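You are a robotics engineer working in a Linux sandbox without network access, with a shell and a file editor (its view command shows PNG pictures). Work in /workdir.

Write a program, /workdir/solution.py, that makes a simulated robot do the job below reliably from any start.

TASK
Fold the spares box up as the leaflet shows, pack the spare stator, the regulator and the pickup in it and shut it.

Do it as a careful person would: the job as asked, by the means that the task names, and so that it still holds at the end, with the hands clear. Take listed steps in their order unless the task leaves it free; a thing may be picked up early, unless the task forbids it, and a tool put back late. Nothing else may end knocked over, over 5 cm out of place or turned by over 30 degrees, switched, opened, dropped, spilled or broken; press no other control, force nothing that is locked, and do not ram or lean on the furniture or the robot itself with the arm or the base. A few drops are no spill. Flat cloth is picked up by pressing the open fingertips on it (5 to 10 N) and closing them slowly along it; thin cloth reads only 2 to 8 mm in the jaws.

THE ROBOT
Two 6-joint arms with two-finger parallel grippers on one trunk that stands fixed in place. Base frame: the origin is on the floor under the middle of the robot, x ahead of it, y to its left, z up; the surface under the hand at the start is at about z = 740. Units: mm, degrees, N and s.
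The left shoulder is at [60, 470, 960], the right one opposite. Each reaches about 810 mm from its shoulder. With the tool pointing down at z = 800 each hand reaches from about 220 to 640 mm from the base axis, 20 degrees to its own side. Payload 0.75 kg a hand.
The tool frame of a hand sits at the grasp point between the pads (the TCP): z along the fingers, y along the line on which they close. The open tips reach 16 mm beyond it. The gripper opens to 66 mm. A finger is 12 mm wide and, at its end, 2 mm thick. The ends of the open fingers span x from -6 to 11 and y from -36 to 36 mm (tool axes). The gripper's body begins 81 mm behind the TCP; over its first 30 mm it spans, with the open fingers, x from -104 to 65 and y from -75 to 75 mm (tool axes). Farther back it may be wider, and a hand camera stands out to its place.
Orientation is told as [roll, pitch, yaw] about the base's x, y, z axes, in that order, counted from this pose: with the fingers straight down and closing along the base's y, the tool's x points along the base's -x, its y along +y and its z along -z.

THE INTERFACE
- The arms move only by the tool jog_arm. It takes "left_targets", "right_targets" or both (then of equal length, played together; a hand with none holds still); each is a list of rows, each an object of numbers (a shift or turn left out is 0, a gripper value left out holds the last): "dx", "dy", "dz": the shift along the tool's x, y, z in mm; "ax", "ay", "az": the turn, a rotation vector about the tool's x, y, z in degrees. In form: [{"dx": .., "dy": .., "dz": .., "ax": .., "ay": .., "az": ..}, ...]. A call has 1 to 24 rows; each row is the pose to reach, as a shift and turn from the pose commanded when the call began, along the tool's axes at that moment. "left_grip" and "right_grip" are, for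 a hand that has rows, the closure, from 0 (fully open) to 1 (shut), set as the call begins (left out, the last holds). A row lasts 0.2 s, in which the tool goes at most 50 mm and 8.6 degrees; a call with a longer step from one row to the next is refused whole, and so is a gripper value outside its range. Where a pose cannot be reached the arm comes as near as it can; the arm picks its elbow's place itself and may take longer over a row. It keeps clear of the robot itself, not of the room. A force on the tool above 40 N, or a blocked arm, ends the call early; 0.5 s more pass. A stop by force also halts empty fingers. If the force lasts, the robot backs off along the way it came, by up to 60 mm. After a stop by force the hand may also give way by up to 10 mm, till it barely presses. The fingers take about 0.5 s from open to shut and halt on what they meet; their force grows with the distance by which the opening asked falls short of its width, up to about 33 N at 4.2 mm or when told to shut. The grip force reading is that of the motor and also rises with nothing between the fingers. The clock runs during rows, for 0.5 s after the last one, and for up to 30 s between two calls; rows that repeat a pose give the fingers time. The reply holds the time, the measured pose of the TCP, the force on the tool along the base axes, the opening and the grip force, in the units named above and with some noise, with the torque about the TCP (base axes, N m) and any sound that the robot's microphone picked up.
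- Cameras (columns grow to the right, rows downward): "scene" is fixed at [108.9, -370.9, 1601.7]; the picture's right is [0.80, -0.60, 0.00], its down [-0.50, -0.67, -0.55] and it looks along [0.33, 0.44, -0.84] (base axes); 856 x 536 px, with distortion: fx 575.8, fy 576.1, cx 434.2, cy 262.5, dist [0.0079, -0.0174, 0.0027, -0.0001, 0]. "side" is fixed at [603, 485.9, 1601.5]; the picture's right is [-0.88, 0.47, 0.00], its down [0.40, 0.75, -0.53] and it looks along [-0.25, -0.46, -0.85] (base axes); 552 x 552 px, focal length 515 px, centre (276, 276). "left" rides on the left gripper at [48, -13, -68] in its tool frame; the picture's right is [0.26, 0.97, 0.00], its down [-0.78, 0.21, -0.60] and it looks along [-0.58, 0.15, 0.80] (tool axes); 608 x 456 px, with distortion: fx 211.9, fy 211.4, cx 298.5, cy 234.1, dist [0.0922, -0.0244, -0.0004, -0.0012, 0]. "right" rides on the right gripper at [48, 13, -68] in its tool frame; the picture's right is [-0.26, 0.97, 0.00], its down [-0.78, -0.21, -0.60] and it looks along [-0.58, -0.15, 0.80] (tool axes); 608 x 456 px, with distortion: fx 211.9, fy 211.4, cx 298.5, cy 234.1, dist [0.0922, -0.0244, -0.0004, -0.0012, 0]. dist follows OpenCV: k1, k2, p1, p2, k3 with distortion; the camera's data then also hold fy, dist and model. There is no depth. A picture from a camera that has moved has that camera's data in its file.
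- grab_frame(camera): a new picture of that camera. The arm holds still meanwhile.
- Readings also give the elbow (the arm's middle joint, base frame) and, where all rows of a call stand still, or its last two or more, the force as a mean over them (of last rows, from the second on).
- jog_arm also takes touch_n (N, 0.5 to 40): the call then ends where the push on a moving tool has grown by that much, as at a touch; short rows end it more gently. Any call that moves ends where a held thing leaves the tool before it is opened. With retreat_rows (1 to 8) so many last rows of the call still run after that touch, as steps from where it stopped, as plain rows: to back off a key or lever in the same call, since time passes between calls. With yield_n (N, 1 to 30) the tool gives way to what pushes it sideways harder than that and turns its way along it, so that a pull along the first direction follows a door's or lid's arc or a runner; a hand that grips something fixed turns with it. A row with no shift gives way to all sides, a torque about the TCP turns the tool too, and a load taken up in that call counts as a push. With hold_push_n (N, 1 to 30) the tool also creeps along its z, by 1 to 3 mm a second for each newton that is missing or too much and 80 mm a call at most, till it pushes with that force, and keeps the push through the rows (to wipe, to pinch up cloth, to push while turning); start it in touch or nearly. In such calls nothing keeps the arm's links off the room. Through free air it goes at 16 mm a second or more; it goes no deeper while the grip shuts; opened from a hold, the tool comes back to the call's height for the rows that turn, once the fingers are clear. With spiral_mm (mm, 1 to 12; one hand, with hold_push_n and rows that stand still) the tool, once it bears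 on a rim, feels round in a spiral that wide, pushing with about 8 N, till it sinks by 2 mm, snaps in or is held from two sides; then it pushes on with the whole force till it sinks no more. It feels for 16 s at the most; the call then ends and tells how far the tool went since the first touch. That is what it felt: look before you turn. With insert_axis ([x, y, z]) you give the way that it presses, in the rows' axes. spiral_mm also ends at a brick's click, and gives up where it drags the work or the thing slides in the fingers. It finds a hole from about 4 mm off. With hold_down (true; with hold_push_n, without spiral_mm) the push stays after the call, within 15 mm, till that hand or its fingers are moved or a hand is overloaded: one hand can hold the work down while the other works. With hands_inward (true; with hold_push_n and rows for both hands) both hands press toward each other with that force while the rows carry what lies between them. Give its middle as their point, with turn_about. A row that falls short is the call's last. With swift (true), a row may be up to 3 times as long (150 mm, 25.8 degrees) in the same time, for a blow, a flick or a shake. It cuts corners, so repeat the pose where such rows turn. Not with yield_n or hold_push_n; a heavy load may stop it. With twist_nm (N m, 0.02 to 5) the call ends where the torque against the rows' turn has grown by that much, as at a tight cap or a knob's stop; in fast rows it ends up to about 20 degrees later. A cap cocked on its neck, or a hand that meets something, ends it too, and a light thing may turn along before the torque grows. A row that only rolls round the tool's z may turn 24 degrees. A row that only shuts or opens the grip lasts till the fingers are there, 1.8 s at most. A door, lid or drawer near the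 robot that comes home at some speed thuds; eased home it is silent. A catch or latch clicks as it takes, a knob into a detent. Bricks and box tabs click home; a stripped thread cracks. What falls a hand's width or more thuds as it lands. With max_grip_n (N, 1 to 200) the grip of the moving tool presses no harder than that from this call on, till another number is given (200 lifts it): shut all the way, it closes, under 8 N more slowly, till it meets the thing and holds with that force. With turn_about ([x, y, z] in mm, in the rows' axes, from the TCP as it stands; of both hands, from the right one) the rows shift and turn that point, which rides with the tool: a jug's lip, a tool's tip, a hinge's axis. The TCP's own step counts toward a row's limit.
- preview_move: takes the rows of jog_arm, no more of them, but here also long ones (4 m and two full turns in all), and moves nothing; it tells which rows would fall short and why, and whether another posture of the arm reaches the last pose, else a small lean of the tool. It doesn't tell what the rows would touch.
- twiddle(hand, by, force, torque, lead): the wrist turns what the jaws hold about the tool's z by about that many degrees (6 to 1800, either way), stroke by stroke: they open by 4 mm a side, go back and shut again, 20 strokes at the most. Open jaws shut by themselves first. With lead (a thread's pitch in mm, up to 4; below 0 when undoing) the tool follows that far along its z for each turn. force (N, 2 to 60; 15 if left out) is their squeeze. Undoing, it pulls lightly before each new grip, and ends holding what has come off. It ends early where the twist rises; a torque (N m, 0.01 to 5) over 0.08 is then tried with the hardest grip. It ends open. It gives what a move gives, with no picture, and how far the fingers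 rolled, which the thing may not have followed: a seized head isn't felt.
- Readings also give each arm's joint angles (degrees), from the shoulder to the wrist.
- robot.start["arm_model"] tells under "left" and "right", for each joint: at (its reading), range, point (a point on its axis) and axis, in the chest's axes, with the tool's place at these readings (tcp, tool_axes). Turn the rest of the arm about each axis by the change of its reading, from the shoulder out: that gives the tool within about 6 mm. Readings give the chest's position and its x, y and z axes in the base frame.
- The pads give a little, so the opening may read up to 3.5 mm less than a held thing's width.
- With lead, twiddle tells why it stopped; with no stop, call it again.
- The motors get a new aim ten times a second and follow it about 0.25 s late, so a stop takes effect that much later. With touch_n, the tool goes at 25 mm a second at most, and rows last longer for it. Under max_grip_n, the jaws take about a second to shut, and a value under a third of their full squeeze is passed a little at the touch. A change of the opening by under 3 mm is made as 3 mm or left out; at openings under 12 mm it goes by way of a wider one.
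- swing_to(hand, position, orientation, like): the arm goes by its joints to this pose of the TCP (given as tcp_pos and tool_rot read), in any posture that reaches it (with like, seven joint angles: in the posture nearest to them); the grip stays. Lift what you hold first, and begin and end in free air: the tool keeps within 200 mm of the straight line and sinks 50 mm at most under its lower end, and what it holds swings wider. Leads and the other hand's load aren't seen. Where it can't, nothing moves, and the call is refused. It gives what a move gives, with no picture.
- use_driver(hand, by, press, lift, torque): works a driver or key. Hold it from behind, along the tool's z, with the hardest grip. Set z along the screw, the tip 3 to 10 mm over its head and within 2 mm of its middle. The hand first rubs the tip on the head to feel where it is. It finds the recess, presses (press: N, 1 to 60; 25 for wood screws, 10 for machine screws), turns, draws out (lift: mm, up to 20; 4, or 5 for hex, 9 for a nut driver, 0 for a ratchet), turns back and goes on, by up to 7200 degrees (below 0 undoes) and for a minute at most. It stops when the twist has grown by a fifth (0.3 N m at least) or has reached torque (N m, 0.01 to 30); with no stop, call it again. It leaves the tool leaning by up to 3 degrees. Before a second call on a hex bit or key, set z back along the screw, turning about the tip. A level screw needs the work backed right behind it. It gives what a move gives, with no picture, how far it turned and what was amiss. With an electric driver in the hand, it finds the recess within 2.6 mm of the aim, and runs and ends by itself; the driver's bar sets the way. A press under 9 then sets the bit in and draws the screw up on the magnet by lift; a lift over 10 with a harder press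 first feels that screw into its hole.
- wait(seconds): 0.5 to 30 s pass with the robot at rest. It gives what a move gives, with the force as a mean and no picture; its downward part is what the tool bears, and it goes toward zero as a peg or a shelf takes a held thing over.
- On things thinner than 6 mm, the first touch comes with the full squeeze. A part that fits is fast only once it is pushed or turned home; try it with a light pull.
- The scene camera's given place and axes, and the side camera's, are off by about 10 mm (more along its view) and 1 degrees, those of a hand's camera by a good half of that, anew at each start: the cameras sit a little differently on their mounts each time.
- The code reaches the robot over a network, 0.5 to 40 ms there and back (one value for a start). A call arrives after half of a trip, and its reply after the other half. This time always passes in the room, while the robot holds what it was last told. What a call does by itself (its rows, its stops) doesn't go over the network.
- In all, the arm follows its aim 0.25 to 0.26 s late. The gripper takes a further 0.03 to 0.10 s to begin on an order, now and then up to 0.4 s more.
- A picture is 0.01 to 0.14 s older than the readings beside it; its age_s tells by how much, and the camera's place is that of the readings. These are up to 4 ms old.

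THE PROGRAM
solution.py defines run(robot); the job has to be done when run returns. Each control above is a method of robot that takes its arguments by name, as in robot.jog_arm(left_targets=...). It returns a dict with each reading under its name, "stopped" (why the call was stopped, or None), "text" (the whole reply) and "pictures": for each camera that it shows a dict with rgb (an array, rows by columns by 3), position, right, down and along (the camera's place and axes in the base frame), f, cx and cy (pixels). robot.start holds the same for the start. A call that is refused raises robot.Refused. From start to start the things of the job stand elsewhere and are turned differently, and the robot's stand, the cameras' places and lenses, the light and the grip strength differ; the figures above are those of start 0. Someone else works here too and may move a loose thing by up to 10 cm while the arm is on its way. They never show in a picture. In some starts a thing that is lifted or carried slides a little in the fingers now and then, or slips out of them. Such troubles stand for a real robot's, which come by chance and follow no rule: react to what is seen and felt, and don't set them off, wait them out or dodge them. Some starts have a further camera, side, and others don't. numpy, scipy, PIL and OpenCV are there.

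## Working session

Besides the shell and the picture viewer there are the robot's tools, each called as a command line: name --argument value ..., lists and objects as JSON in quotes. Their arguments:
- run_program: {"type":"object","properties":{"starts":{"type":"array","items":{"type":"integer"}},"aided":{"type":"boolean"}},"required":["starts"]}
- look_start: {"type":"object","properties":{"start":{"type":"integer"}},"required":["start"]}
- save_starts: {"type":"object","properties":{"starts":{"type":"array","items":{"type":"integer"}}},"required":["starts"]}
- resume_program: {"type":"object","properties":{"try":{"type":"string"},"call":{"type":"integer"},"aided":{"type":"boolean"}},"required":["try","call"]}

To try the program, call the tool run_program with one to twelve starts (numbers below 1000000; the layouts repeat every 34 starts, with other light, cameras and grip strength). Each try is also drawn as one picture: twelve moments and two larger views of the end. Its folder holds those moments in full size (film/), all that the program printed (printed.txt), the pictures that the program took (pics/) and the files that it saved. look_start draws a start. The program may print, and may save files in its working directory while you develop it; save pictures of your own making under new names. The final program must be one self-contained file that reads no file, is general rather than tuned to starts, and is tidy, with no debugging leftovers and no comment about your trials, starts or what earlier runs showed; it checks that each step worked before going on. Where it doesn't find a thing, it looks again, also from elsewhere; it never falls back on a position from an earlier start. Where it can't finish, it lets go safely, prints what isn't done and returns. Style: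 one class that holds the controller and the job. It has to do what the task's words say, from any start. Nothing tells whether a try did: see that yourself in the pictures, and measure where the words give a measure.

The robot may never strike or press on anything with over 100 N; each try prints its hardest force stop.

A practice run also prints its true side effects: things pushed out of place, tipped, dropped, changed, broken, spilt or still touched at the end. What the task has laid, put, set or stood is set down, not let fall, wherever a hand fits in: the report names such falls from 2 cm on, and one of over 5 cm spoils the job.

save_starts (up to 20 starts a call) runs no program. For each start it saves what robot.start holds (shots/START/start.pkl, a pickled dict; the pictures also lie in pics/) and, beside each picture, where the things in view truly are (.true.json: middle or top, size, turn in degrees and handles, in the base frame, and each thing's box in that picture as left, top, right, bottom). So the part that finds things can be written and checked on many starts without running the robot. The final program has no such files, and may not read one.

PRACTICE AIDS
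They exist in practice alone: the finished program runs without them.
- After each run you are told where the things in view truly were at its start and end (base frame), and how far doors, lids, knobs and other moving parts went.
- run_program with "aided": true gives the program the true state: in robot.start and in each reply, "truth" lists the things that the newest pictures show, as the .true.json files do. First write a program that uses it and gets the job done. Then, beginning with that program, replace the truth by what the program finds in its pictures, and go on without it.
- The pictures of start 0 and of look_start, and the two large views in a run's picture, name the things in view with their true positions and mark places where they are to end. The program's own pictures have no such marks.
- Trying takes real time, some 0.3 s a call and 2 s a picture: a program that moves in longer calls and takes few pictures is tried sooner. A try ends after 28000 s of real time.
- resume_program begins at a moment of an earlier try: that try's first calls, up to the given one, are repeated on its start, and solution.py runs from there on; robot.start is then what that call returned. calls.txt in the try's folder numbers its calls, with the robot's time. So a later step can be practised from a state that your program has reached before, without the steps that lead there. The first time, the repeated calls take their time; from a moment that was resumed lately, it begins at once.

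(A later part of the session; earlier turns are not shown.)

```bash
cd /workdir; cat dev/d_fold.py; cat dev/e_pack.py
```

```text
    # ------------------------------------------------------------------ handling the card

    def angle(self, crease):
        return self.state[self.slot[crease]]

    def other(self, hand):
        return self.HANDS[hand == "left"]

    def place(self):
        """The box's x, y and yaw on the table."""
        return self.state[self.slot["box"][[0, 1, 5]]]

    def look(self, creases=None, cameras=None, shifted=(4, 4, 2)):
        """Measures the box's place and the given creases, each within its range of angles."""
        views = [self.grab(camera) for camera in cameras or (*self.HANDS, *self.fixed_cameras)]
        self.loosen(self.slot["box"][[0, 1, 5]], shifted)
        creases = creases or {}
        for crease in list(creases) * min(len(creases), 2):
            angles = np.arange(creases[crease][0], creases[crease][1] + 1, 3.0)
            scores = self.scan(views, self.varied(self.slot[crease], angles))
            self.state[self.slot[crease]] = angles[np.argmax(scores - 0.003 * np.abs(angles - self.angle(crease)))]
            self.loosen(self.slot[crease], 4)
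        result = self.fit(views, (20, 12, 8, 5, 3, 2, 1.5))
        self.accept(result)
        return result

    def touch_down(self, hand, point, R, side=0.0, within=1.5):
        """Sets a fingertip down on a point of the box frame. Returns the height at which it reads there."""
        corner = max(-(R @ (x, 2 * np.sign(side), 0))[2] for x in (-9, 8))
        point = np.array(point, float) + (0, 0, corner)
        self.move({hand: [self.at(point + (0, 0, 9), R, side)]}, free=True)
        self.settle(hand, within=within)
        for depth in (-1, 3, 7):
            self.move({hand: [self.at(point - (0, 0, depth), R, side)]}, step=4, push={hand: (0, 0, -3)})
            if self.effort(hand)[2] < -2:
                self.aim[hand] = self.joints(hand)
                return self.tip(hand, side)[2]
        raise self.Setback("the fingertip met nothing")

    def bear(self, hand, down, across=(0, 0)):
        """Sets the force with which a hand presses where it stands, across being in the box frame."""
        (p, R), aimed = self.pose(hand), self.aimed(hand)[1]
        pose = p + self.TIP * (R[:, 2] - aimed[:, 2]), aimed
        self.move({hand: [pose] * 2}, push={hand: self.force((*across, -down))})

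    def hold(self, hand, u, v, tilt=28.0, force=12.0, narrow=False):
        """Presses the card onto the table with both fingertips, set apart across the box or else together."""
        way = 1 if hand == "right" else -1
        R = self.tool(0 if narrow else 90 * way, tilt, 90 * way)
        self.park(self.other(hand))
        self.approach(hand, self.at((u, v, 80), R))
        self.grip(hand, 0 if narrow else 66)
        self.touch_down(hand, (u, v, self.CARD), R, within=5)
        self.bear(hand, force)

    def drag(self, hand, goal):
        """Slides the box under the hand that holds it down, to an x, y and yaw on the table."""
        box = self.slot["box"][[0, 1, 5]]
        self.bear(hand, 11)
        (p, R), start = self.pose(hand), self.place()
        arm, aim = np.r_[p[:2] - start[:2], 0], np.array(goal, float)
        for _ in range(3):
            miss = goal - self.place()
            if np.linalg.norm(miss[:2]) < 4 and abs(miss[2]) < 1.5:
                break
            path, count = [], int(abs(miss[2]) / 10) + 1
            for share in np.arange(1, count + 1) / count:
                place = aim - (1 - share) * miss
                turn = self.turn([0, 0, place[2] - start[2]])
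                path.append((np.r_[place[:2], p[2]] + turn @ arm, turn @ R))
            self.move({hand: path}, push={hand: (0, 0, -11)})
            now = self.pose(hand)
            turned = self.turn_of(now[1] @ path[-1][1].T)[2] + aim[2] - start[2]
            self.state[box] = (*(now[0] - self.turn([0, 0, turned]) @ arm)[:2], start[2] + turned)
            aim += np.clip(goal - self.place(), (-20, -20, -6), (20, 20, 6))
        self.bear(hand, 11)

    def flap_frame(self, hinge, outward):
        """For a flap: a function from (distance, lift, angle) to the box frame, and its outward direction."""
        out = self.turn([0, 0, outward])[:, 0]

        def point(distance, lift, angle):
            c, s = np.cos(np.radians(angle)), np.sin(np.radians(angle))
            return np.r_[hinge, 1.5] + (distance * c - lift * s) * out + (0, 0, distance * s + lift * c)

        return point, out

    def start_flap(self, hand, hinge, outward, length, R, force=10.0, top=40.0):
        """Presses a fingertip against the edge of a flat flap and lifts it, so that it stays ajar."""
        point, out = self.flap_frame(hinge, outward)
        side = 33.0 * np.sign(R[:, 1] @ out)
        landing = point(length + 5, -1.5, 0)
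        self.approach(hand, self.at(landing + (0, 0, 50), R, side))
        self.grip(hand, 66)
        self.look(cameras=self.HANDS)
        table = self.touch_down(hand, landing, R, side)
        bias = np.array([0, 0, table])
        edge = self.at(point(length, -1.5, 0) + bias, R, side)
        self.H(hand, 'landed', side)
        self.move({hand: [edge] * 2}, step=3, push={hand: self.force(-force * out + (0, 0, -3))})
        self.H(hand, 'slid', side)
        if self.tip(hand, side)[2] > table + 0.6:
            pushes = [self.force(-a * out + (0, 0, -b)) for a, b in [(4, 8)] * 3 + [(force, 5)] * 2]
            self.move({hand: [edge] * 5}, push={hand: np.array(pushes)})
            self.H(hand, 'seated', side)
        self.move({hand: [edge] * 2}, push={hand: self.force(-force * out + (0, 0, -0.5))})
        self.H(hand, 'edge', side)
        angles = np.degrees(np.r_[0.3:3:0.5, 3:9:1.0, 9:np.radians(top) * length:max(2.5, length / 30)] / length)
        pushes = [self.force(point(-force, min(a / 2, 140 / length), a) - point(0, 0, a)) for a in angles]
        self.move({hand: [self.at(point(length, -1.5, a) + bias, R, side) for a in angles]}, step=50,
                  push={hand: np.array(pushes)})
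        self.H(hand, 'top', side); self.T(hand)
        self.move({hand: [self.at(point(length + 8, 0, top) + (0, 0, 15), R, side),
                          self.at(landing + (0, 0, max(50, point(length, 0, top)[2])), R, side)]})
        return table

    def raise_flap(self, hand, hinge, outward, length, R, ajar, table, over, lean=0.0):
        """Gets a fingertip under a flap that stands ajar and folds it over to the given angle."""
        point, out = self.flap_frame(hinge, outward)
        sign = np.sign(R[:, 1] @ out)
        bias = np.array([0, 0, table])
        under = min(14.0, point(length, -1.5, ajar)[2] - 1)

        def pose(a, half=12.0):
            axes = self.turn(np.cross((0, 0, 1), out) * np.interp(a, (50, 125), (0, lean))) @ R
            if a > 90:
                spot = point(length - np.interp(a, (100, 135), (16, 11)), -2, a)
            else:
                spot = point(length, -1.5, a) + np.interp(a, (45, 80), (under, 16)) * R[:, 2] / -R[2, 2]
            return self.at(spot + bias, axes, sign * half)

        def push(a, force=4.5):
            if a < 80:
                return self.force(-np.interp(a, (45, 75), (6, force)) * out + (0, 0, np.interp(a, (20, 70), (3, 0))))
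            across = min(force, 2 + 0.6 * force) * np.sin(np.radians(a))
            return self.force(-across * out + (0, 0, force * np.cos(np.radians(a))))

        start = pose(ajar, 33)
        self.move({hand: [(start[0] + self.force(10 * out), start[1])]}, free=True)
        self.settle(hand)
        self.move({hand: [start] * 2}, step=3, push={hand: self.force(-5 * out)})
        self.H(hand, 'under', 33 * sign)
        angles = np.r_[np.arange(ajar, 75, 5), max(ajar, 78)]
        self.move({hand: [pose(a, 33) for a in angles]}, step=50, push={hand: np.array([push(a) for a in angles])})
        self.H(hand, '78', 33 * sign); self.T(hand)
        angles = np.r_[np.arange(114, over, 7), over]
        self.move({hand: [pose(a) for a in angles]}, step=50, push={hand: np.array([push(a) for a in angles])},
                  **{hand + "_grip": 1 - 24 / 66})
        for force in range(8, 30, 3):
            arm = self.tip(hand, sign * 12) - bias - point(0, 0, 0)
            reached = np.degrees(np.arctan2(arm[2], arm @ out)) + 3
            self.H(hand, f'{force} {reached:.0f} r={np.hypot(arm[2], arm @ out):.0f}', sign * 12); self.T(hand)
            if reached > over - 1:
                break
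            self.move({hand: [pose(over)] * 2}, push={hand: push(over, force)})
        back = over - 72
        self.move({hand: [pose(a) for a in np.linspace(over, back, 9)]}, step=12)
        p, axes = self.aimed(hand)
        self.move({hand: [(p + self.force(7 * out + (0, 0, 10)), axes), (p + self.force(7 * out + (0, 0, 35)), axes)]})

    def panel_point(self, panel, point, **angles):
        """Where a point of the flat blank is in the box frame, with some creases at other angles."""
        state = self.state.copy()
        for crease, angle in angles.items():
            state[self.slot[crease]] = angle
        (p, R), (origin, axes) = self.panel_frames(state)[panel], self.level_frame()
        return axes.T @ (p + R @ np.r_[point, self.CARD / 2] - origin)

    def fold_ear(self, hand, ear, over):
        """Takes an ear by its upper edge and swings it in."""
        s, end = 1 if ear[-1] == "+" else -1, 1 if ear.startswith("back") else -1
        side, spot = "side" + ear[-1], (134 * s, 115 * end)

        def pose(angle, lean, above=0.0):
            point = self.panel_point(ear, spot, **{ear: angle, side: lean})
            return self.at(point + (0, 0, above), self.tool(s * end * (max(angle, -15) - 90)))

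        start, lean = self.angle(ear), self.angle(side)
        self.grip(hand, 36)
        self.approach(hand, pose(start, lean, 50))
        self.look({ear: (start - 15, start + 15), side: (lean - 12, lean + 12)}, self.HANDS)
        start, lean = self.angle(ear), self.angle(side)
        self.move({hand: [pose(start, lean)]}, free=True)
        self.settle(hand, within=2)
        self.grip(hand, 0)
        self.H(hand, 'gripped')
        self.move({hand: [pose(a, 83) for a in np.linspace(start, over, 24)]}, step=20)
        self.H(hand, f'{over} {self.turn_of(self.aimed(hand)[1] @ self.pose(hand)[1].T)}'); self.T(hand)
        self.move({hand: [pose(a, 83) for a in np.linspace(over, over - 75, 8)]}, step=20)
        self.grip(hand, 36)
        self.move({hand: [pose(over - 75, 83, 50)]}, step=20)
        self.state[self.slot[ear]] = over - 80

    def shift(self, hand, goal):
        """Drags the box until the pictures show it at the goal."""
        for _ in range(3):
            miss = goal - self.place()
            if np.linalg.norm(miss[:2]) < 9 and abs(miss[2]) < 4:
                break
            self.drag(hand, np.array(goal, float))
            print('dragged', self.place())
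            self.look(shifted=(10, 10, 8))
        self.bear(hand, 12)

    def roll_front(self, hand):
        """From behind the raised front wall, rolls the inner wall over the ears and pinches it home."""
        def pose(v, z, tilt, side=20):
            return self.at((0, v, z), self.tool(0, tilt, 90), side)

        _, v, z = self.panel_point("inner", (0, -183))
        self.approach(hand, pose(v - 30, z + 20, 36, 0))
        self.grip(hand, 0)
        self.move({hand: [pose(v - 14, z - 16, 36, 0)]}, free=True)
        self.move({hand: [pose(v + 2, z - 16, 36, 0)] * 2}, step=4, push={hand: self.force((0, 3, 0))})
        self.H(hand, 'behind')
        angles = np.linspace(np.arctan2(z - 16, -79 - v), np.pi / 2, 20)[1:]
        radii = np.interp(angles, (0.6, 1.4), (np.hypot(z - 16, -79 - v) - 2, 82))
        self.move({hand: [pose(-79 - r * np.cos(a), r * np.sin(a), 38, 0) for a, r in zip(angles, radii)]},
                  push={hand: self.force((0, 2.5, 0))})
        
        self.move({hand: [pose(-79, 82, 40)]}, step=7, push={hand: self.force((0, 2.5, 0))}, **{hand + "_grip": 1 - 40 / 66})
        
        for first in (0, 32, 64, 96):
            angles = np.radians(np.linspace(first + 8, first + 32, 4))
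            pushes = [self.force((0, 5 * np.cos(a), -5 * np.sin(a))) for a in angles]
            self.move({hand: [pose(-75 + 31 * np.sin(a), 53 + 30 * np.cos(a), np.interp(a, (0.3, 1.3), (40, 25)))
                              for a in angles]}, step=50, push={hand: np.array(pushes)})
            self.H(hand, first + 32, 20)
        self.move({hand: [pose(-51, 24, 12), pose(-52, 16, 0)]}, step=4, push={hand: self.force((0, -1, 0))})
        self.H(hand, 'low', 20); self.T('left')
        self.grip(hand, 0)
        for _ in range(6):
            for tilt in (13, -4):
                self.move({hand: [pose(-70, 18, tilt, 0)] * 2}, step=4)

    def behind(self, point):
        """The pose in which the shut fingers come from behind the box to a point of its frame."""
        return self.at(point, self.tool(0, 40, -90), -2)

    def raise_back(self, hand, table):
        """Lifts the lid out of the way with the shut fingers and pushes the back wall upright."""
        lid, wall = self.flap_frame((0, 127.7), 90)[0], self.flap_frame((0, 76.8), 90)[0]
        flank, bias = np.array([0, 0.29, 0.96]), np.array([0, 0, table])
        ajar = self.angle("back") + self.angle("lid")
        self.approach(hand, self.behind(lid(145, 0, ajar) - 22 * flank + (0, 25, table)))
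        self.grip(hand, 0)
        path = [lid(143, 0, a) - 22 * flank for a in np.arange(ajar, 73, 5)] + [lid(121, 0, a) for a in (80, 90, 100)]
        self.move({hand: [self.behind(point + bias) for point in path]}, step=15, push={hand: self.force((0, -1, 0))})
        self.move({hand: [self.behind(point + bias) for point in ((0, 121, 45), (0, 133, 22), (0, 136, 9))]}, step=12)
        self.H(hand, 'down'); self.T('scene')
        angles = np.r_[8, 8:89:5]
        pushes = [self.force((0, -np.interp(a, (25, 55), (5, 1.5)), np.interp(a, (25, 55), (1.5, 0)))) for a in angles]
        self.move({hand: [self.behind(wall(52, -1.5, a) - np.interp(a, (20, 60), (0, 10)) * flank + bias) for a in angles]},
                  step=50, push={hand: np.array(pushes)})
        self.H(hand, 'up'); self.T('scene')
        self.move({hand: [self.behind(point) for point in ((0, 125, 38), (0, 200, 60))]}, step=12)

    # ------------------------------------------------------------------ packing and shutting

    def tip_pose(self, spot, height, yaw):
        """The pose of an upright tool with the middle between its fingertips that high over a spot of the table."""
        R = self.tool(yaw)
        return np.r_[spot[:2], self.TABLE + height] - R @ (3, 0, self.TIP), R

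    def shut(self):
        wall = self.flap_frame((0, 76.8), 90)[0]
        back = self.angle("back")

        def front(v, z):
            return self.at((0, v, z), self.tool(0, 52, 90))

        def astride(back, tilt=52.0, roll=0.0, away=0.0):
            R = self.turn([0, 0, -min(18, roll / 2)]) @ self.tool(-roll, tilt, -90)
            return self.at(wall(39, -3, back) + (0, away + roll / 15, 0), R, 33)

        self.grip("right", 0)
        self.approach("right", front(-115, 32))
        self.grip("left", 66)
        self.approach("left", astride(back, roll=90, away=70))
        self.look(cameras=self.HANDS)
        self.move({"right": [front(-86, 32)]}, free=True)
        self.settle("right")
        self.move({"right": [front(-79, 32)] * 2}, push={"right": self.force((0, 1.5, 0))})
        self.H('right', 'stop'); self.T('scene')
        self.move({"left": [astride(back, roll=90, away=12)]}, free=True)
        self.H('left', 'near', 33); self.T('scene')
        angles = np.linspace(back, 88, 12)
        pushes = [self.force((0, -np.interp(a, (back, 88), (0, 3.5)), 0)) for a in angles]
        self.move({"left": [astride(a, roll=90) for a in angles]}, step=50,
                  push={"left": np.array(pushes)})
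        self.H('left', 'prop', 33); self.T('scene')
        self.move({"left": [astride(88, 52, roll) for roll in range(85, -1, -5)]}, step=50,
                  push={"left": self.force((0, -3, 0))})
        self.H('left', 'rolled', 33); self.T('scene'); self.ck('rolled')
        for tilt in (46, 40, 35):
            self.move({"left": [astride(88, tilt)]}, step=50, push={"left": self.force((0, -3, -0.5))})
            self.H('left', tilt, 33); self.H('right'); self.T('scene', 'right')
        self.move({"right": [front(-95, 35), front(-92, 74)]}, free=True)
        self.look({"lid": (55, 85), "back": (75, 90)}); self.ck('tuck')
        self.move({"right": [front(-60, 74)]}, step=5)
        self.H('right', 'tuck'); self.T('scene', 'right')
        self.move({"left": [astride(88, 24)], "right": [front(-62, 62)]}, step=2, push={"left": self.force((0, -2, -1))})
        self.H('left', 24, -33); self.T('scene', 'right')
        self.move({"right": [front(-100, 70)]})
        self.T('scene', 'right')
        for tilt, down in ((18, 1), (13, 2), (10, 5), (8, 9)):
            self.move({"left": [astride(88, tilt)]}, step=50, push={"left": self.force((0, -2, -down))})
            self.H('left', tilt, -33); self.T('scene', 'right')
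        self.ck('down')
        p, R = self.aimed("left")
        self.move({"left": [(p + self.force((0, 8, 5)), R), (p + self.force((0, 20, 50)), R), (p + self.force((0, 90, 80)), R)]})
        self.T('scene', 'right', 'left')
```

```bash
cd /workdir; cat dev/x_dev.py; for e in e10 e11 e12 e13 e14 e15 e16; do echo "#### $e"; cat dev/$e.py; done
```

```text
import pickle, os, time
np.set_printoptions(precision=1,suppress=True,linewidth=220)
class Spy:
    def __init__(s,robot): s.r=robot; s.start=robot.start; s.Refused=robot.Refused; s.n=0; s.log=[]; s.truth={}; s.job=None
    def __getattr__(s,name):
        f=getattr(s.r,name)
        def g(**kw):
            r=f(**kw); s.n+=1
            for t in r.get('truth') or []: s.truth[t['name'].replace('spares box ','')]=dict(t,call=s.n)
            s.log.append((s.n,name,kw,{k:v for k,v in r.items() if k not in('pictures','truth','text')},dict(s.job.command) if s.job else None))
            if r.get('stopped') or 'short' in r['text'] or 'sound' in r['text'] or 'heard' in r['text']:
                print('   #',s.n,[l[:170] for l in r['text'].split('\n') if not l.startswith(('left_','right_','time','left joints','right joints','chest'))])
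            return r
        return g
TN={'side-':'left side','side+':'right side','front ear-':'left front ear','front ear+':'right front ear','back ear-':'left back ear','back ear+':'right back ear','front':'front wall','top':'wall top','inner':'inner wall','back':'back wall','lid':'lid','wing-':'left lid wing','wing+':'right lid wing','flap':'lid flap'}
class Dev(SparesBoxJob):
    def __init__(s,robot,ck=None):
        spy=Spy(robot)
        if ck:
            d=pickle.load(open(ck,'rb'))
            if isinstance(d,tuple): d={'job':d[2],'n':d[0][-1][0],'truth':d[1][-1][4]}
            s.__dict__.update(d['job']); s.robot=spy; spy.n=d['n']; spy.truth=d['truth']; s.note({k:v for k,v in robot.start.items() if k!='pictures'})
        else: super().__init__(spy)
        spy.job=s; s.views=[]
    def ck(s,name):
        pickle.dump({'job':{k:v for k,v in s.__dict__.items() if k not in('robot','views')},'n':s.robot.n,'truth':s.robot.truth},open(f'ck_{name}.pkl','wb')); print('CK',name,s.robot.n,s.reading['time_s'])
    def grab(s,cam):
        v=super().grab(cam)
        s.views.append((s.robot.n,{k:x for k,x in v.items() if k not in('colour','light','warm','kind')},s.state.copy(),s.cov.copy(),{k:dict(x) for k,x in s.robot.truth.items()},{h:s.reading[h+'_width'] for h in s.HANDS}))
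        return v
    def dump(s): pickle.dump((s.robot.log,s.views,{k:v for k,v in s.__dict__.items() if k not in('robot','views')}),open('log.pkl','wb'))
    def T(s,*cams,tag=''):
        for c in cams or ('scene',): s.grab(c)
        t=s.robot.truth; b=t.get('spares box',{})
        print('T',s.robot.n,tag,'box',b.get('centre'),b.get('yaw'),b.get('tilt'),' '.join(f"{k}={t[v]['now']:.0f}{'' if t[v]['call']>s.robot.n-len(cams or [1]) else '?'}" for k,v in TN.items() if v in t and abs(t[v]['now'])>.5 and s.changed(k,t[v]['now'])))
    def changed(s,k,a):
        d=s.__dict__.setdefault('shown',{}); c=abs(d.get(k,0)-a)>1.5
        if c: d[k]=a
        return c
    def H(s,h,tag='',side=0):
        print('H',s.robot.n,tag,h,'tip',s.tip(h,side),'miss',s.level_frame()[1].T@s.miss(h),'F',s.level_frame()[1].T@s.reading[h+'_contact_force'],'w',s.reading[h+'_width'])
    def quick_start(s):
        V=[s.prepare(k,p) for k,p in s.robot.start['pictures'].items()]
        for h in s.HANDS: s.synchronise(h)
        s.search_blank(V); r=s.fit(V,(40,30,20,12,8,5,3,2,1.5)); s.state=r['state']
        g=s.state.copy(); c=s.box_frame()[0]
        for h,sg in (('left',1),('right',-1)):
            o='right' if h=='left' else 'left'
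            s.travel({o:(np.array([350,-sg*300,950.]),s.tool(0))})
            W=[]
            for (x,y,z,yaw,tilt,az) in ((330,60,900,0,0,0),(330,0,850,-80,30,-90),(380,110,850,70,0,0)):
                s.travel({h:(np.array([x,sg*y,z]),s.tool(sg*yaw,tilt,sg*az))}); W.append(s.grab(h))
            V+=W; assert s.calibrate_mount(dict(W[0],light=np.max([w['light'] for w in W],0)))
        s.loosen(s.slot['box'][[0,1,5]],[30,30,8]); 
        for k in ('left','right'): s.state[s.slot[k][:6]]=0
        for k in s.fixed_cameras: s.state[s.slot[k]]=0
        r=s.fit(V,(30,20,12,8,5,3,2,1.5),guess=g); s.accept(r)
        print('cal',r['count'],r['share'],s.state[:24],s.state[s.slot['box']])
    def L(s,cams,creases={},box=(4,4,2)):
        V=[s.grab(c) for c in cams]
        s.loosen(s.slot['box'][[0,1,5]],box)
        for k,(a,d) in creases.items(): s.state[s.slot[k]]=a; s.loosen(s.slot[k],d)
        r=s.fit(V); s.accept(r); t=s.robot.truth
        print('L',s.robot.n,int(r['count']),round(r['share'],2),s.state[s.slot['box'][[0,1,5]]],t['spares box']['centre'],t['spares box']['yaw'],{k:(round(s.state[s.slot[k]],1),t[TN[k]]['now']) for k in creases})
    def look(s,creases=None,*a,**k):
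        r=super().look(creases,*a,**k); t=s.robot.truth; b=t.get('spares box',{})
        print('L',s.robot.n,int(r['count']),round(r['share'],2),s.state[s.slot['box'][[0,1,5]]],b.get('centre',[0,0])[:2],b.get('yaw'),' '.join(f"{k}={s.angle(k):.0f}/{t[TN[k]]['now'] if TN[k] in t else '?'}" for k in creases or ()))
        return r

    def shape(s,h,q):
        p,R,_,pts=s.forward(h,q); w=s.reading[h+'_width']/2
        B=[((-37,-75,-100),(15,75,-73)),((45,-25,-110),(65,25,-72)),((-104,-30,-140),(-60,30,-93)),((-60,-35,-165),(50,35,-100)),((-28,-30,-225),(28,30,-165))]
        for g in (1,-1):
            for (x0,x1,y0,y1,z0,z1) in ((-6,10,0,7,2,16),(-15,16,0,15,-18,2),(-25,20,2,26,-45,-18),(-30,20,4,36,-73,-45)):
                a,b=sorted((g*(w+y0),g*(w+y1))); B.append(((x0,a,z0),(x1,b,z1)))
        B=np.array(B,float); t=np.stack(np.meshgrid(*[np.linspace(0,1,4)]*3),-1).reshape(-1,3)
        P=(B[:,0,None]+t*(B[:,1]-B[:,0])[:,None]).reshape(-1,3)@R.T+p
        return p,R,B,P,pts
    def clear(s,courses):
        out={}
        n=len(next(iter(courses.values())))
        for k in sorted({*range(0,n,2),n-1}):
            S={h:s.shape(h,(courses[h][k] if h in courses else s.joints(h))+s.offsets(h)) for h in s.HANDS}
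            for h in s.HANDS:
                p,R,B,P,pts=S[h]; L=(S[s.other(h)][3]-p)@R
                d=np.maximum(B[:,0,None]-L,L-B[:,1,None]); d=np.where(d.max(2)>0,np.linalg.norm(np.maximum(d,0),axis=2),d.max(2))
                out['hands']=min(out.get('hands',999),d.min())
                if h in courses:
                    out['plat']=min(out.get('plat',999),np.maximum(P[:,0]-179,P[:,2]-848).min())
                    body=P[:320]; out['table']=min(out.get('table',999),body[:,2].min()-740-10)
                    for nme,(fp,fR) in s.panel_frames().items():
                        F=s.faces[nme]; out['card']=min(out.get('card',999),(((body-fp)@fR)@F[:,:3].T-F[:,3]).max(1).min())
                    out['joint']=min(out.get('joint',999),3*np.min(np.minimum(courses[h][k]-s.links[h]['limits'][:,0],s.links[h]['limits'][:,1]-courses[h][k])))
        return {k:round(v) for k,v in out.items() if v<10}
    def drive(s,courses,*a,**k):
        c={k:v for k,v in s.clear(courses).items() if k!='card' or s.__dict__.get('cardwarn')}
        if c: print('   !',s.robot.n+1,list(courses),c)
        return super().drive(courses,*a,**k)
#### e10
def run(robot):
    j=Dev(robot,'/workdir/runs/020_start5/ck_side-.pkl')
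    try:
        s=-1; name='side-'; R=j.turn([-18,0,0])@j.tool(90,7,0)
        j.raise_flap('left',(96.5*s,25),90-90*s,51.2,R,j.angle(name),3.0,153)
        j.rise('left',90)
        j.look({name:(50,110),'front ear-':(-60,10),'back ear-':(-60,10)})
        j.park('left'); j.shift('right',(345,30,2))
        j.hold('right',-30,5); j.bear('right',18,(2,0))
        s=1; name='side+'; R=j.turn([-18,0,0])@j.tool(90,7,180)
        j.approach('left',j.at((135,25,70),R,-33)); j.look({name:(50,90)},j.HANDS)
        j.raise_flap('left',(96.5*s,25),90-90*s,51.2,R,j.angle(name),0.0,153)
        j.rise('left',90)
        j.look({name:(50,110),'front ear+':(-60,10),'back ear+':(-60,10)})
        j.ck('sides')
    finally: j.dump()
#### e11
def run(robot):
    j=Dev(robot,'/workdir/runs/028_start5/ck_sides.pkl')
    try:
        j.hold('right',0,-130)
        j.fold_ear('left','back ear+',175); j.look({'back ear+':(50,120),'side+':(70,95)})
        j.park('left'); j.shift('right',(385,25,0))
        j.fold_ear('left','back ear-',175); j.look({'back ear-':(50,120),'side-':(70,95)})
        j.ck('back')
        j.hold('left',0,150)
        j.fold_ear('right','front ear-',165); j.look({'front ear-':(50,120),'side-':(70,95)})
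        j.park('right'); j.shift('left',(335,20,0))
        j.fold_ear('right','front ear+',165); j.look({'front ear+':(50,120),'side+':(70,95)})
        j.ck('ears')
        j.hold('left',0,45,25,20,narrow=True); j.bear('left',20,(0,-3))
        z=j.start_flap('right',(0,-76.6),-90,106,j.tool(0,7,90),8,60)
        j.look({'front':(0,50),'top':(0,30)}); j.ck('ajar')
    finally: j.dump()
#### e12
def run(robot):
    j=Dev(robot,'/workdir/runs/032_start5/ck_low.pkl')
    try:
        h='right'
        j.grip(h,0); j.H(h,'shut')
        for tilt in (8,14,2,-5,8,-5,8,-5,0):
            j.move({h:[j.at((0,-70,18),j.tool(0,tilt,90))]*2},step=4); j.H(h,tilt); j.T('left')
        j.grip(h,36); j.T('left'); j.rise(h,75); j.T('left'); j.ck('front')
        j.move({h:[j.at((0,-73,70),j.tool(0,0,90))]}); j.grip(h,0)
        for f in (3,8,14,20):
            j.move({h:[j.at((0,-73,55),j.tool(0,0,90))]*2},step=3,push={h:(0,0,-f)}); j.H(h,f); j.T('left')
        j.rise(h,90); j.T('left','right')
    finally: j.dump()
#### e13
def run(robot):
    j=Dev(robot,'/workdir/runs/034_start5/ck_moved.pkl')
    try:
        j.hold('right',0,176,37); j.bear('right',20,(0,4))
        R=j.tool(0,16,-90); name='flap'
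        z=j.start_flap('left',(0,271.1),90,42.2,R,10,45)
        j.bear('right',18,(0,2)); j.look({name:(0,40)}); j.ck('flapajar')
        assert j.angle(name)>3.5
        j.raise_flap('left',(0,271.1),90,42.2,R,j.angle(name),z,162,18)
        j.rise('left',90); j.look({name:(50,110)}); j.ck('flap')
        for s in (1,-1):
            name='wing'+'+-'[s<0]; R=j.turn([-22,0,0])@j.tool(90,7,90+90*s)
            if s<0: j.park('left'); j.shift('right',(395,-78,3))
            j.bear('right',20,(4*s,0))
            z=j.start_flap('left',(91.8*s,205),90-90*s,43.2,R,10,45)
            j.bear('right',18,(2*s,0)); j.look({name:(0,40)})
            assert j.angle(name)>3.5
            j.raise_flap('left',(91.8*s,205),90-90*s,43.2,R,j.angle(name),z,162)
            j.rise('left',90); j.look({name:(50,110)}); j.ck(name)
    finally: j.dump()
#### e14
def run(robot):
    j=Dev(robot,'/workdir/runs/037_start5/ck_wing+.pkl')
    try:
        s=-1; name='wing-'
        j.park('left'); j.shift('right',(400,-78,3))
        j.bear('right',20,(2*s,3))
        R=j.turn([-22,0,0])@j.tool(90,7,90+90*s)
        z=j.start_flap('left',(91.8*s,205),90-90*s,44,j.turn([0,0,7*s])@R,9,45)
        j.look({name:(0,40)})
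        assert j.angle(name)>3.5
        j.raise_flap('left',(91.8*s,205),90-90*s,43.2,R,j.angle(name),z,162)
        j.rise('left',90); j.look({name:(50,110)}); j.ck(name)
        j.park('left'); j.rise('right',100); j.grip('right',66)
        for n in ('spare stator','regulator','pickup'):
            c=np.array(j.robot.truth[n]['centre']); print(j.robot.truth[n])
            j.approach('right',(np.r_[c[:2]+(10,0),800],j.tool(0))); j.grab('right')
        j.hold('right',0,5,22,15); j.ck('hold7')
        z=j.start_flap('left',(0,76.8),90,195.8,j.tool(0,16,-90),6,40)
        j.rise('left',150); j.look({'back':(0,30),'lid':(0,30)}); j.ck('lidajar')
    finally: j.dump()
#### e15
def run(robot):
    j=Dev(robot,'/workdir/runs/040_start5/ck_lidajar.pkl')
    try:
        j.raise_back('left',0.4)
        j.rise('right',120); j.park('left')
        j.state[j.slot['back']]=44; j.state[j.slot['lid']]=46
        j.look({'back':(30,60),'lid':(30,60)}); j.ck('backup')
        h='right'
        for n,turn,off,w,z,goal,gy in (('spare stator',0,25,44,9,(-42,0),-90),('regulator',90,0,66,6,(45,12),0),('pickup',0,0,66,7,(40,-42),-90)):
            j.grab('scene'); t=j.robot.truth[n]; c=np.array(t['centre'][:2],float)
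            yaw=-90 if off else (t['yaw']+90*(n!='regulator')*0+90-gy+90)%180-90+gy
            spot=c+off*j.tool(yaw)[:2,1]
            j.grip(h,w); j.approach(h,j.tip_pose(spot,45,yaw)); j.settle(h); j.grab(h)
            j.move({h:[j.tip_pose(spot,z,yaw)]},free=True); j.grab(h); j.grip(h,0); j.H(h,n); 
            j.move({h:[j.tip_pose(spot,z+75,yaw)]},step=12,free=True); j.H(h,'up'); j.grab(h); print(j.robot.truth[n])
            R=j.tool(gy); g=np.r_[goal,0]+off*R[:,1]
            j.move({h:[j.at(g+(0,0,z+75),R)]},step=20,free=True); j.settle(h,within=2)
            j.move({h:[j.at(g+(0,0,z+12),R)]},free=True); j.H(h,'low')
            j.move({h:[j.at(g+(0,0,z+1),R)]*2},step=4,push={h:(0,0,-3)}); j.H(h,'set'); j.grab(h); print(j.robot.truth[n])
            j.grip(h,min(w,j.reading['right_width']+12)); j.rise(h,90); j.T(h); t=j.robot.truth[n]; b=j.robot.truth['spares box']
            print(n,j.turn([0,0,-b['yaw']])@(np.array(t['centre'])-b['centre']),t['yaw'],t['tilt'])
        j.look({'back':(30,60),'lid':(30,60)}); j.ck('packed')
        j.shut()
    finally: j.dump()
#### e16
def run(robot):
    j=Dev(robot,'/workdir/runs/042_start5/ck_packed.pkl')
    try:
        j.shut()
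    finally: j.dump()
```

View /workdir/m.png

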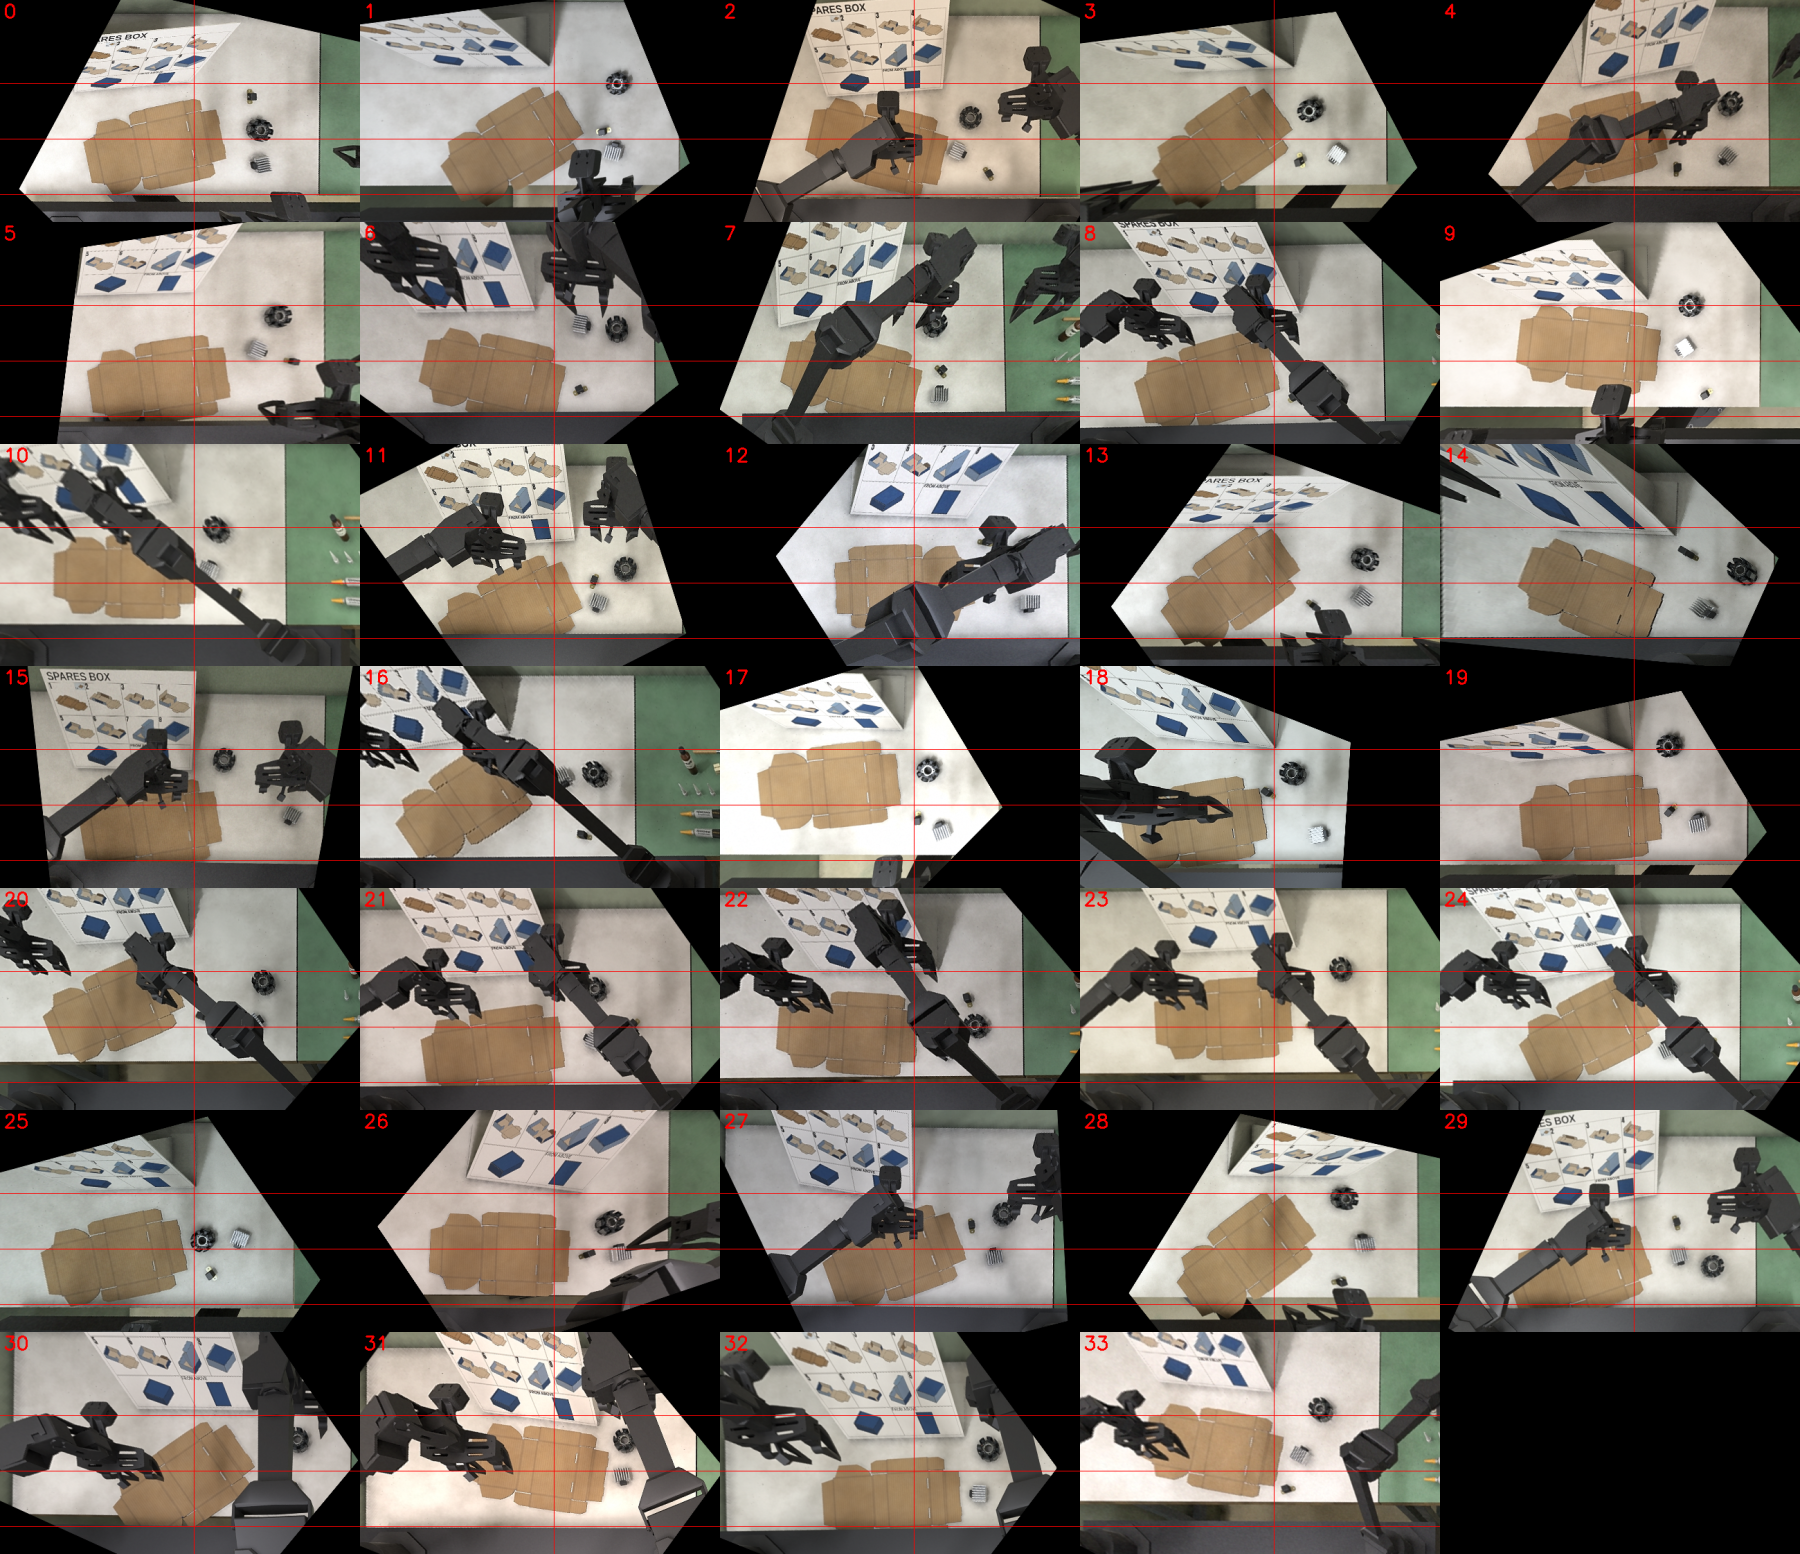

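View /workdir/leaf.png

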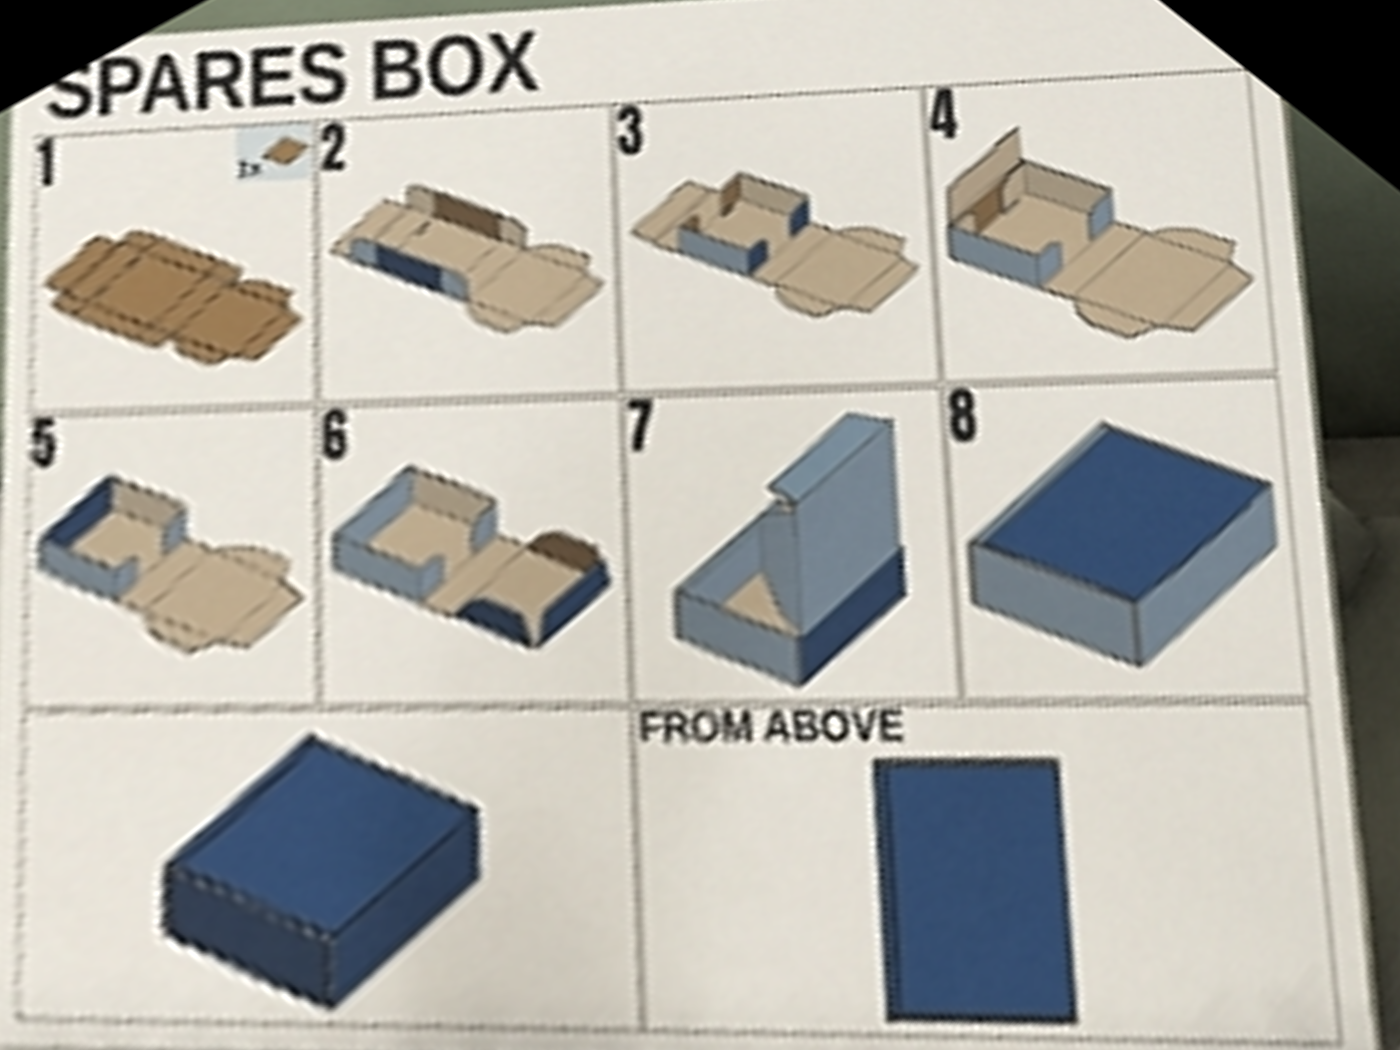

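```bash
cd /workdir; cat util.py; cat t12.py; cat t16.py; cat mont.py; cat pr.sh
```

```text
import pickle,json,numpy as np,cv2,glob
from scipy.spatial.transform import Rotation as Rot
np.set_printoptions(precision=2,suppress=True,linewidth=200)
def load_start(i):
    s=pickle.load(open(f'/workdir/shots/{i}/start.pkl','rb'))
    T={}
    for f in glob.glob(f'/workdir/shots/{i}/pics/*.true.json'):
        for t in json.load(open(f))['things']: T[t['name']]=t
    return s,T
def load_pic(f):
    p=json.load(open(f[:-4]+'.json')); p['rgb']=cv2.imread(f)[:,:,::-1].copy()
    for k in ('position','right','down','along'): p[k]=np.array(p[k])
    return p
def proj(p,X):
    R=np.array([p['right'],p['down'],p['along']]); c=(X-p['position'])@R.T
    x,y=c[...,0]/c[...,2],c[...,1]/c[...,2]
    k1,k2,p1,p2,k3=p.get('dist',np.zeros(5)); r=x*x+y*y; g=1+k1*r+k2*r*r+k3*r**3
    return np.stack([p['f']*(x*g+2*p1*x*y+p2*(r+2*x*x))+p['cx'],p.get('fy',p['f'])*(y*g+p1*(r+2*y*y)+2*p2*x*y)+p['cy']],-1)
def box_pose(T):
    b=T['spares box']; c=np.array(b['centre']); a=np.radians(b['yaw'])
    if 'spares box lid' in T and 'spares box front wall' in T:
        d=np.array(T['spares box lid']['centre'])-T['spares box front wall']['centre']; a=np.arctan2(d[1],d[0])-np.pi/2
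    return c,a
from util import *
import job
class R: pass
ims=[]
xs,ys=np.arange(100,900,2.5),np.arange(-600,700,2.5)
for i in range(34):
    s,T=load_start(i); c,a=box_pose(T)
    r=R(); r.start=s; j=job.SparesBoxJob(r)
    if i==0: print(list(T))
    print(i,c[:2].astype(int),int(np.degrees(a)),*[np.array(T[k]['centre'][:2]).astype(int) if k in T else None for k in ('spare stator','regulator','pickup')])
    v=j.prepare('side',s['pictures']['side']); px=j.table_map(v,xs,ys).astype(np.float32)
    im=cv2.remap(v['rgb'][...,::-1].copy(),px[...,0],px[...,1],cv2.INTER_LINEAR).transpose(1,0,2)[::-1,::-1].copy()
    for x in (200,400,600): y=int((900-x)/2.5); cv2.line(im,(0,y),(520,y),(0,0,255),1)
    cv2.line(im,(280,0),(280,320),(0,0,255),1); cv2.putText(im,str(i),(5,25),0,.9,(0,0,255),2)
    ims.append(cv2.resize(im,(360,222),interpolation=cv2.INTER_AREA))
ims+=[0*ims[0]]
cv2.imwrite('m.png',np.vstack([np.hstack(ims[k:k+5]) for k in range(0,35,5)]))
import numpy as np,util,pickle,sys
exec(open('job.py').read()); exec(open('dev/x_dev.py').read())
class R: Refused=Exception
r=R(); r.start=util.load_start(5)[0]; j=Dev(r)
def box(x,y,yaw=0,**k):
    j.state[j.slot['box'][[0,1,5]]]=(x,y,yaw)
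def fold(*names,a=90):
    for n in names: j.state[j.slot[n]]=a
def put(h,pose,w):
    q,m=j.inverse(h,pose); a=np.array(j.reading[h+'_joint angles'],float); a[j.JOINTS]=q; j.reading[h+'_joint angles']=a; j.reading[h+'_width']=w; return q,m
def clr(h,pose,w):
    q,m=put(h,pose,w); c=j.clear({h:[q]}); c['m']=round(m); return c
def mins(cs):
    o={}
    for c in cs:
        for k,v in c.items(): o[k]=min(o.get(k,999),v)
    return o
def flap_poses(hinge,outward,length,R,lean,over=162):
    point,out=j.flap_frame(hinge,outward); sign=np.sign(R[:,1]@out); P=[(j.at(point(length+7,-1.5,0),R,33*sign),66),(j.at(point(length,-1.5,45),R,33*sign),66)]
    for a in (20,50,78,108,135,over):
        axes=j.turn(np.cross((0,0,1),out)*np.interp(a,(50,125),(0,lean)))@R
        spot=point(length-np.interp(a,(100,135),(16,11)),-2,a) if a>90 else point(length,-1.5,a)+np.interp(a,(45,80),(8,16))*R[:,2]/-R[2,2]
        half=33 if a<90 else 12
        P.append((j.at(spot,axes,sign*half),2*half))
    return P
import re
src=open('dev/x_dev.py').read()
def clear_all(s,courses): return Dev._clear(s,courses)
exec(re.search(r"    def clear.*?v<10\}",src,re.S).group(0).replace("v<10","v<60").replace("\n    ","\n").strip()); Dev.clear=clear
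if __name__=='__main__':
    fold('side+','side-','front ear+','front ear-','back ear+','back ear-','front','top','inner')
    box(340,-78)
    for hv in (170,185):
      for yaw,t in ((90,28),(90,40),(-90,28),(0,35),(0,45)):
        put('left',j.at((0,400,200),j.tool(0)),66)
        c=clr('right',j.at((0,hv,3),j.tool(yaw,t,90)),66 if yaw else 0); print(hv,yaw,t,c)
        for t0,lean in ((7,25),(20,15),(20,25)):
            print('    ',t0,lean,mins([clr('left',p,w) for p,w in flap_poses((0,271.1),90,42.2,j.tool(0,t0,-90),lean)]))
import sys,cv2,numpy as np,glob,os
def mont(files,out,cols=3,w=600,crop=None):
    ims=[]
    for f in files:
        im=cv2.imread(f)
        if crop: im=im[crop[1]:crop[3],crop[0]:crop[2]]
        im=cv2.resize(im,(w,int(im.shape[0]*w/im.shape[1])),interpolation=cv2.INTER_CUBIC if w>im.shape[1] else cv2.INTER_AREA)
        cv2.putText(im,os.path.basename(f)[:-4],(5,22),0,.7,(0,0,255),2); ims.append(im)
    rows=[]
    for j in range(0,len(ims),cols):
        r=ims[j:j+cols]; H=max(i.shape[0] for i in r)
        r=[np.vstack([i,np.zeros((H-i.shape[0],w,3),np.uint8)]) for i in r]
        while len(r)<cols: r.append(np.zeros((H,w,3),np.uint8))
        rows.append(np.hstack(r))
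    cv2.imwrite(out,np.vstack(rows))
if __name__=='__main__':
    a=sys.argv[1:]; cols=3;w=600;crop=None
    while a[0].startswith('-'):
        if a[0]=='-c': cols=int(a[1])
        if a[0]=='-w': w=int(a[1])
        if a[0]=='-k': crop=[int(x) for x in a[1].split(',')]
        a=a[2:]
    mont(a,'m.png',cols,w,crop)
#!/bin/bash
d=${1:-$(ls -d runs/*|tail -1)}
sed -E 's/ (side[+-]|front ear[+-]|back ear[+-]|front)=(8[89]|9[01])\??//g; s/ (top=80|inner=99)\??//g' $d/printed.txt | cut -c1-170
```

```bash
cd /workdir; sed -e "s/'side',s\['pictures'\]\['side'\]/'scene',s['pictures']['scene']/" -e "s/^    print(i,c.*/    print(i,np.round(s['pictures']['scene']['position']).astype(int),end='; ')/" t12.py > t18.py; python3 t18.py; cp m.png m2.png; python3 mont.py -c 3 -w 608 runs/039_start5/pics/63[048]_right.png
```

```text
['spares box', 'spare stator', 'spares box inside', 'regulator', 'pickup', 'spares box left side', 'spares box left back ear', 'spares box inner wall', 'spares box left front ear', 'spares box back wall', 'spares box front wall', 'spares box wall top', 'spares box left lid wing', 'spares box right side', 'spares box lid', 'spares box right back ear']
0 [ 109 -371 1602]; 1 [ -22 -465 1542]; 2 [ 596 -632 1385]; 3 [-151 -500 1336]; 4 [ 152 -782 1900]; 5 [ -16 -645 1919]; 6 [ 526  668 1584]; 7 [ 642 -299 1588]; 8 [ 718 -408 1505]; 9 [-194 -607 1839]; 10 [ 204 -646 1353]; 11 [ 560  618 1544]; 12 [ 440 -851 1334]; 13 [-167 -576 1892]; 14 [  86  -70 2163]; 15 [ 296 -746 1381]; 16 [ 747 -483 1417]; 17 [ 266  768 1521]; 18 [  73  150 1744]; 19 [ -78 -467 1379]; 20 [ 162  711 1591]; 21 [ -10 -358 1611]; 22 [  58 -389 1563]; 23 [  36 -361 1645]; 24 [ 659  548 1626]; 25 [ -51 -366 1476]; 26 [ -32 -381 1465]; 27 [  585 -1377  1810]; 28 [ 223 -705 1407]; 29 [ 670  584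 1554]; 30 [ 697  413 1581]; 31 [ 236  444 1610]; 32 [ 587  414 1578]; 33 [ -53 -701 1718]; 
```

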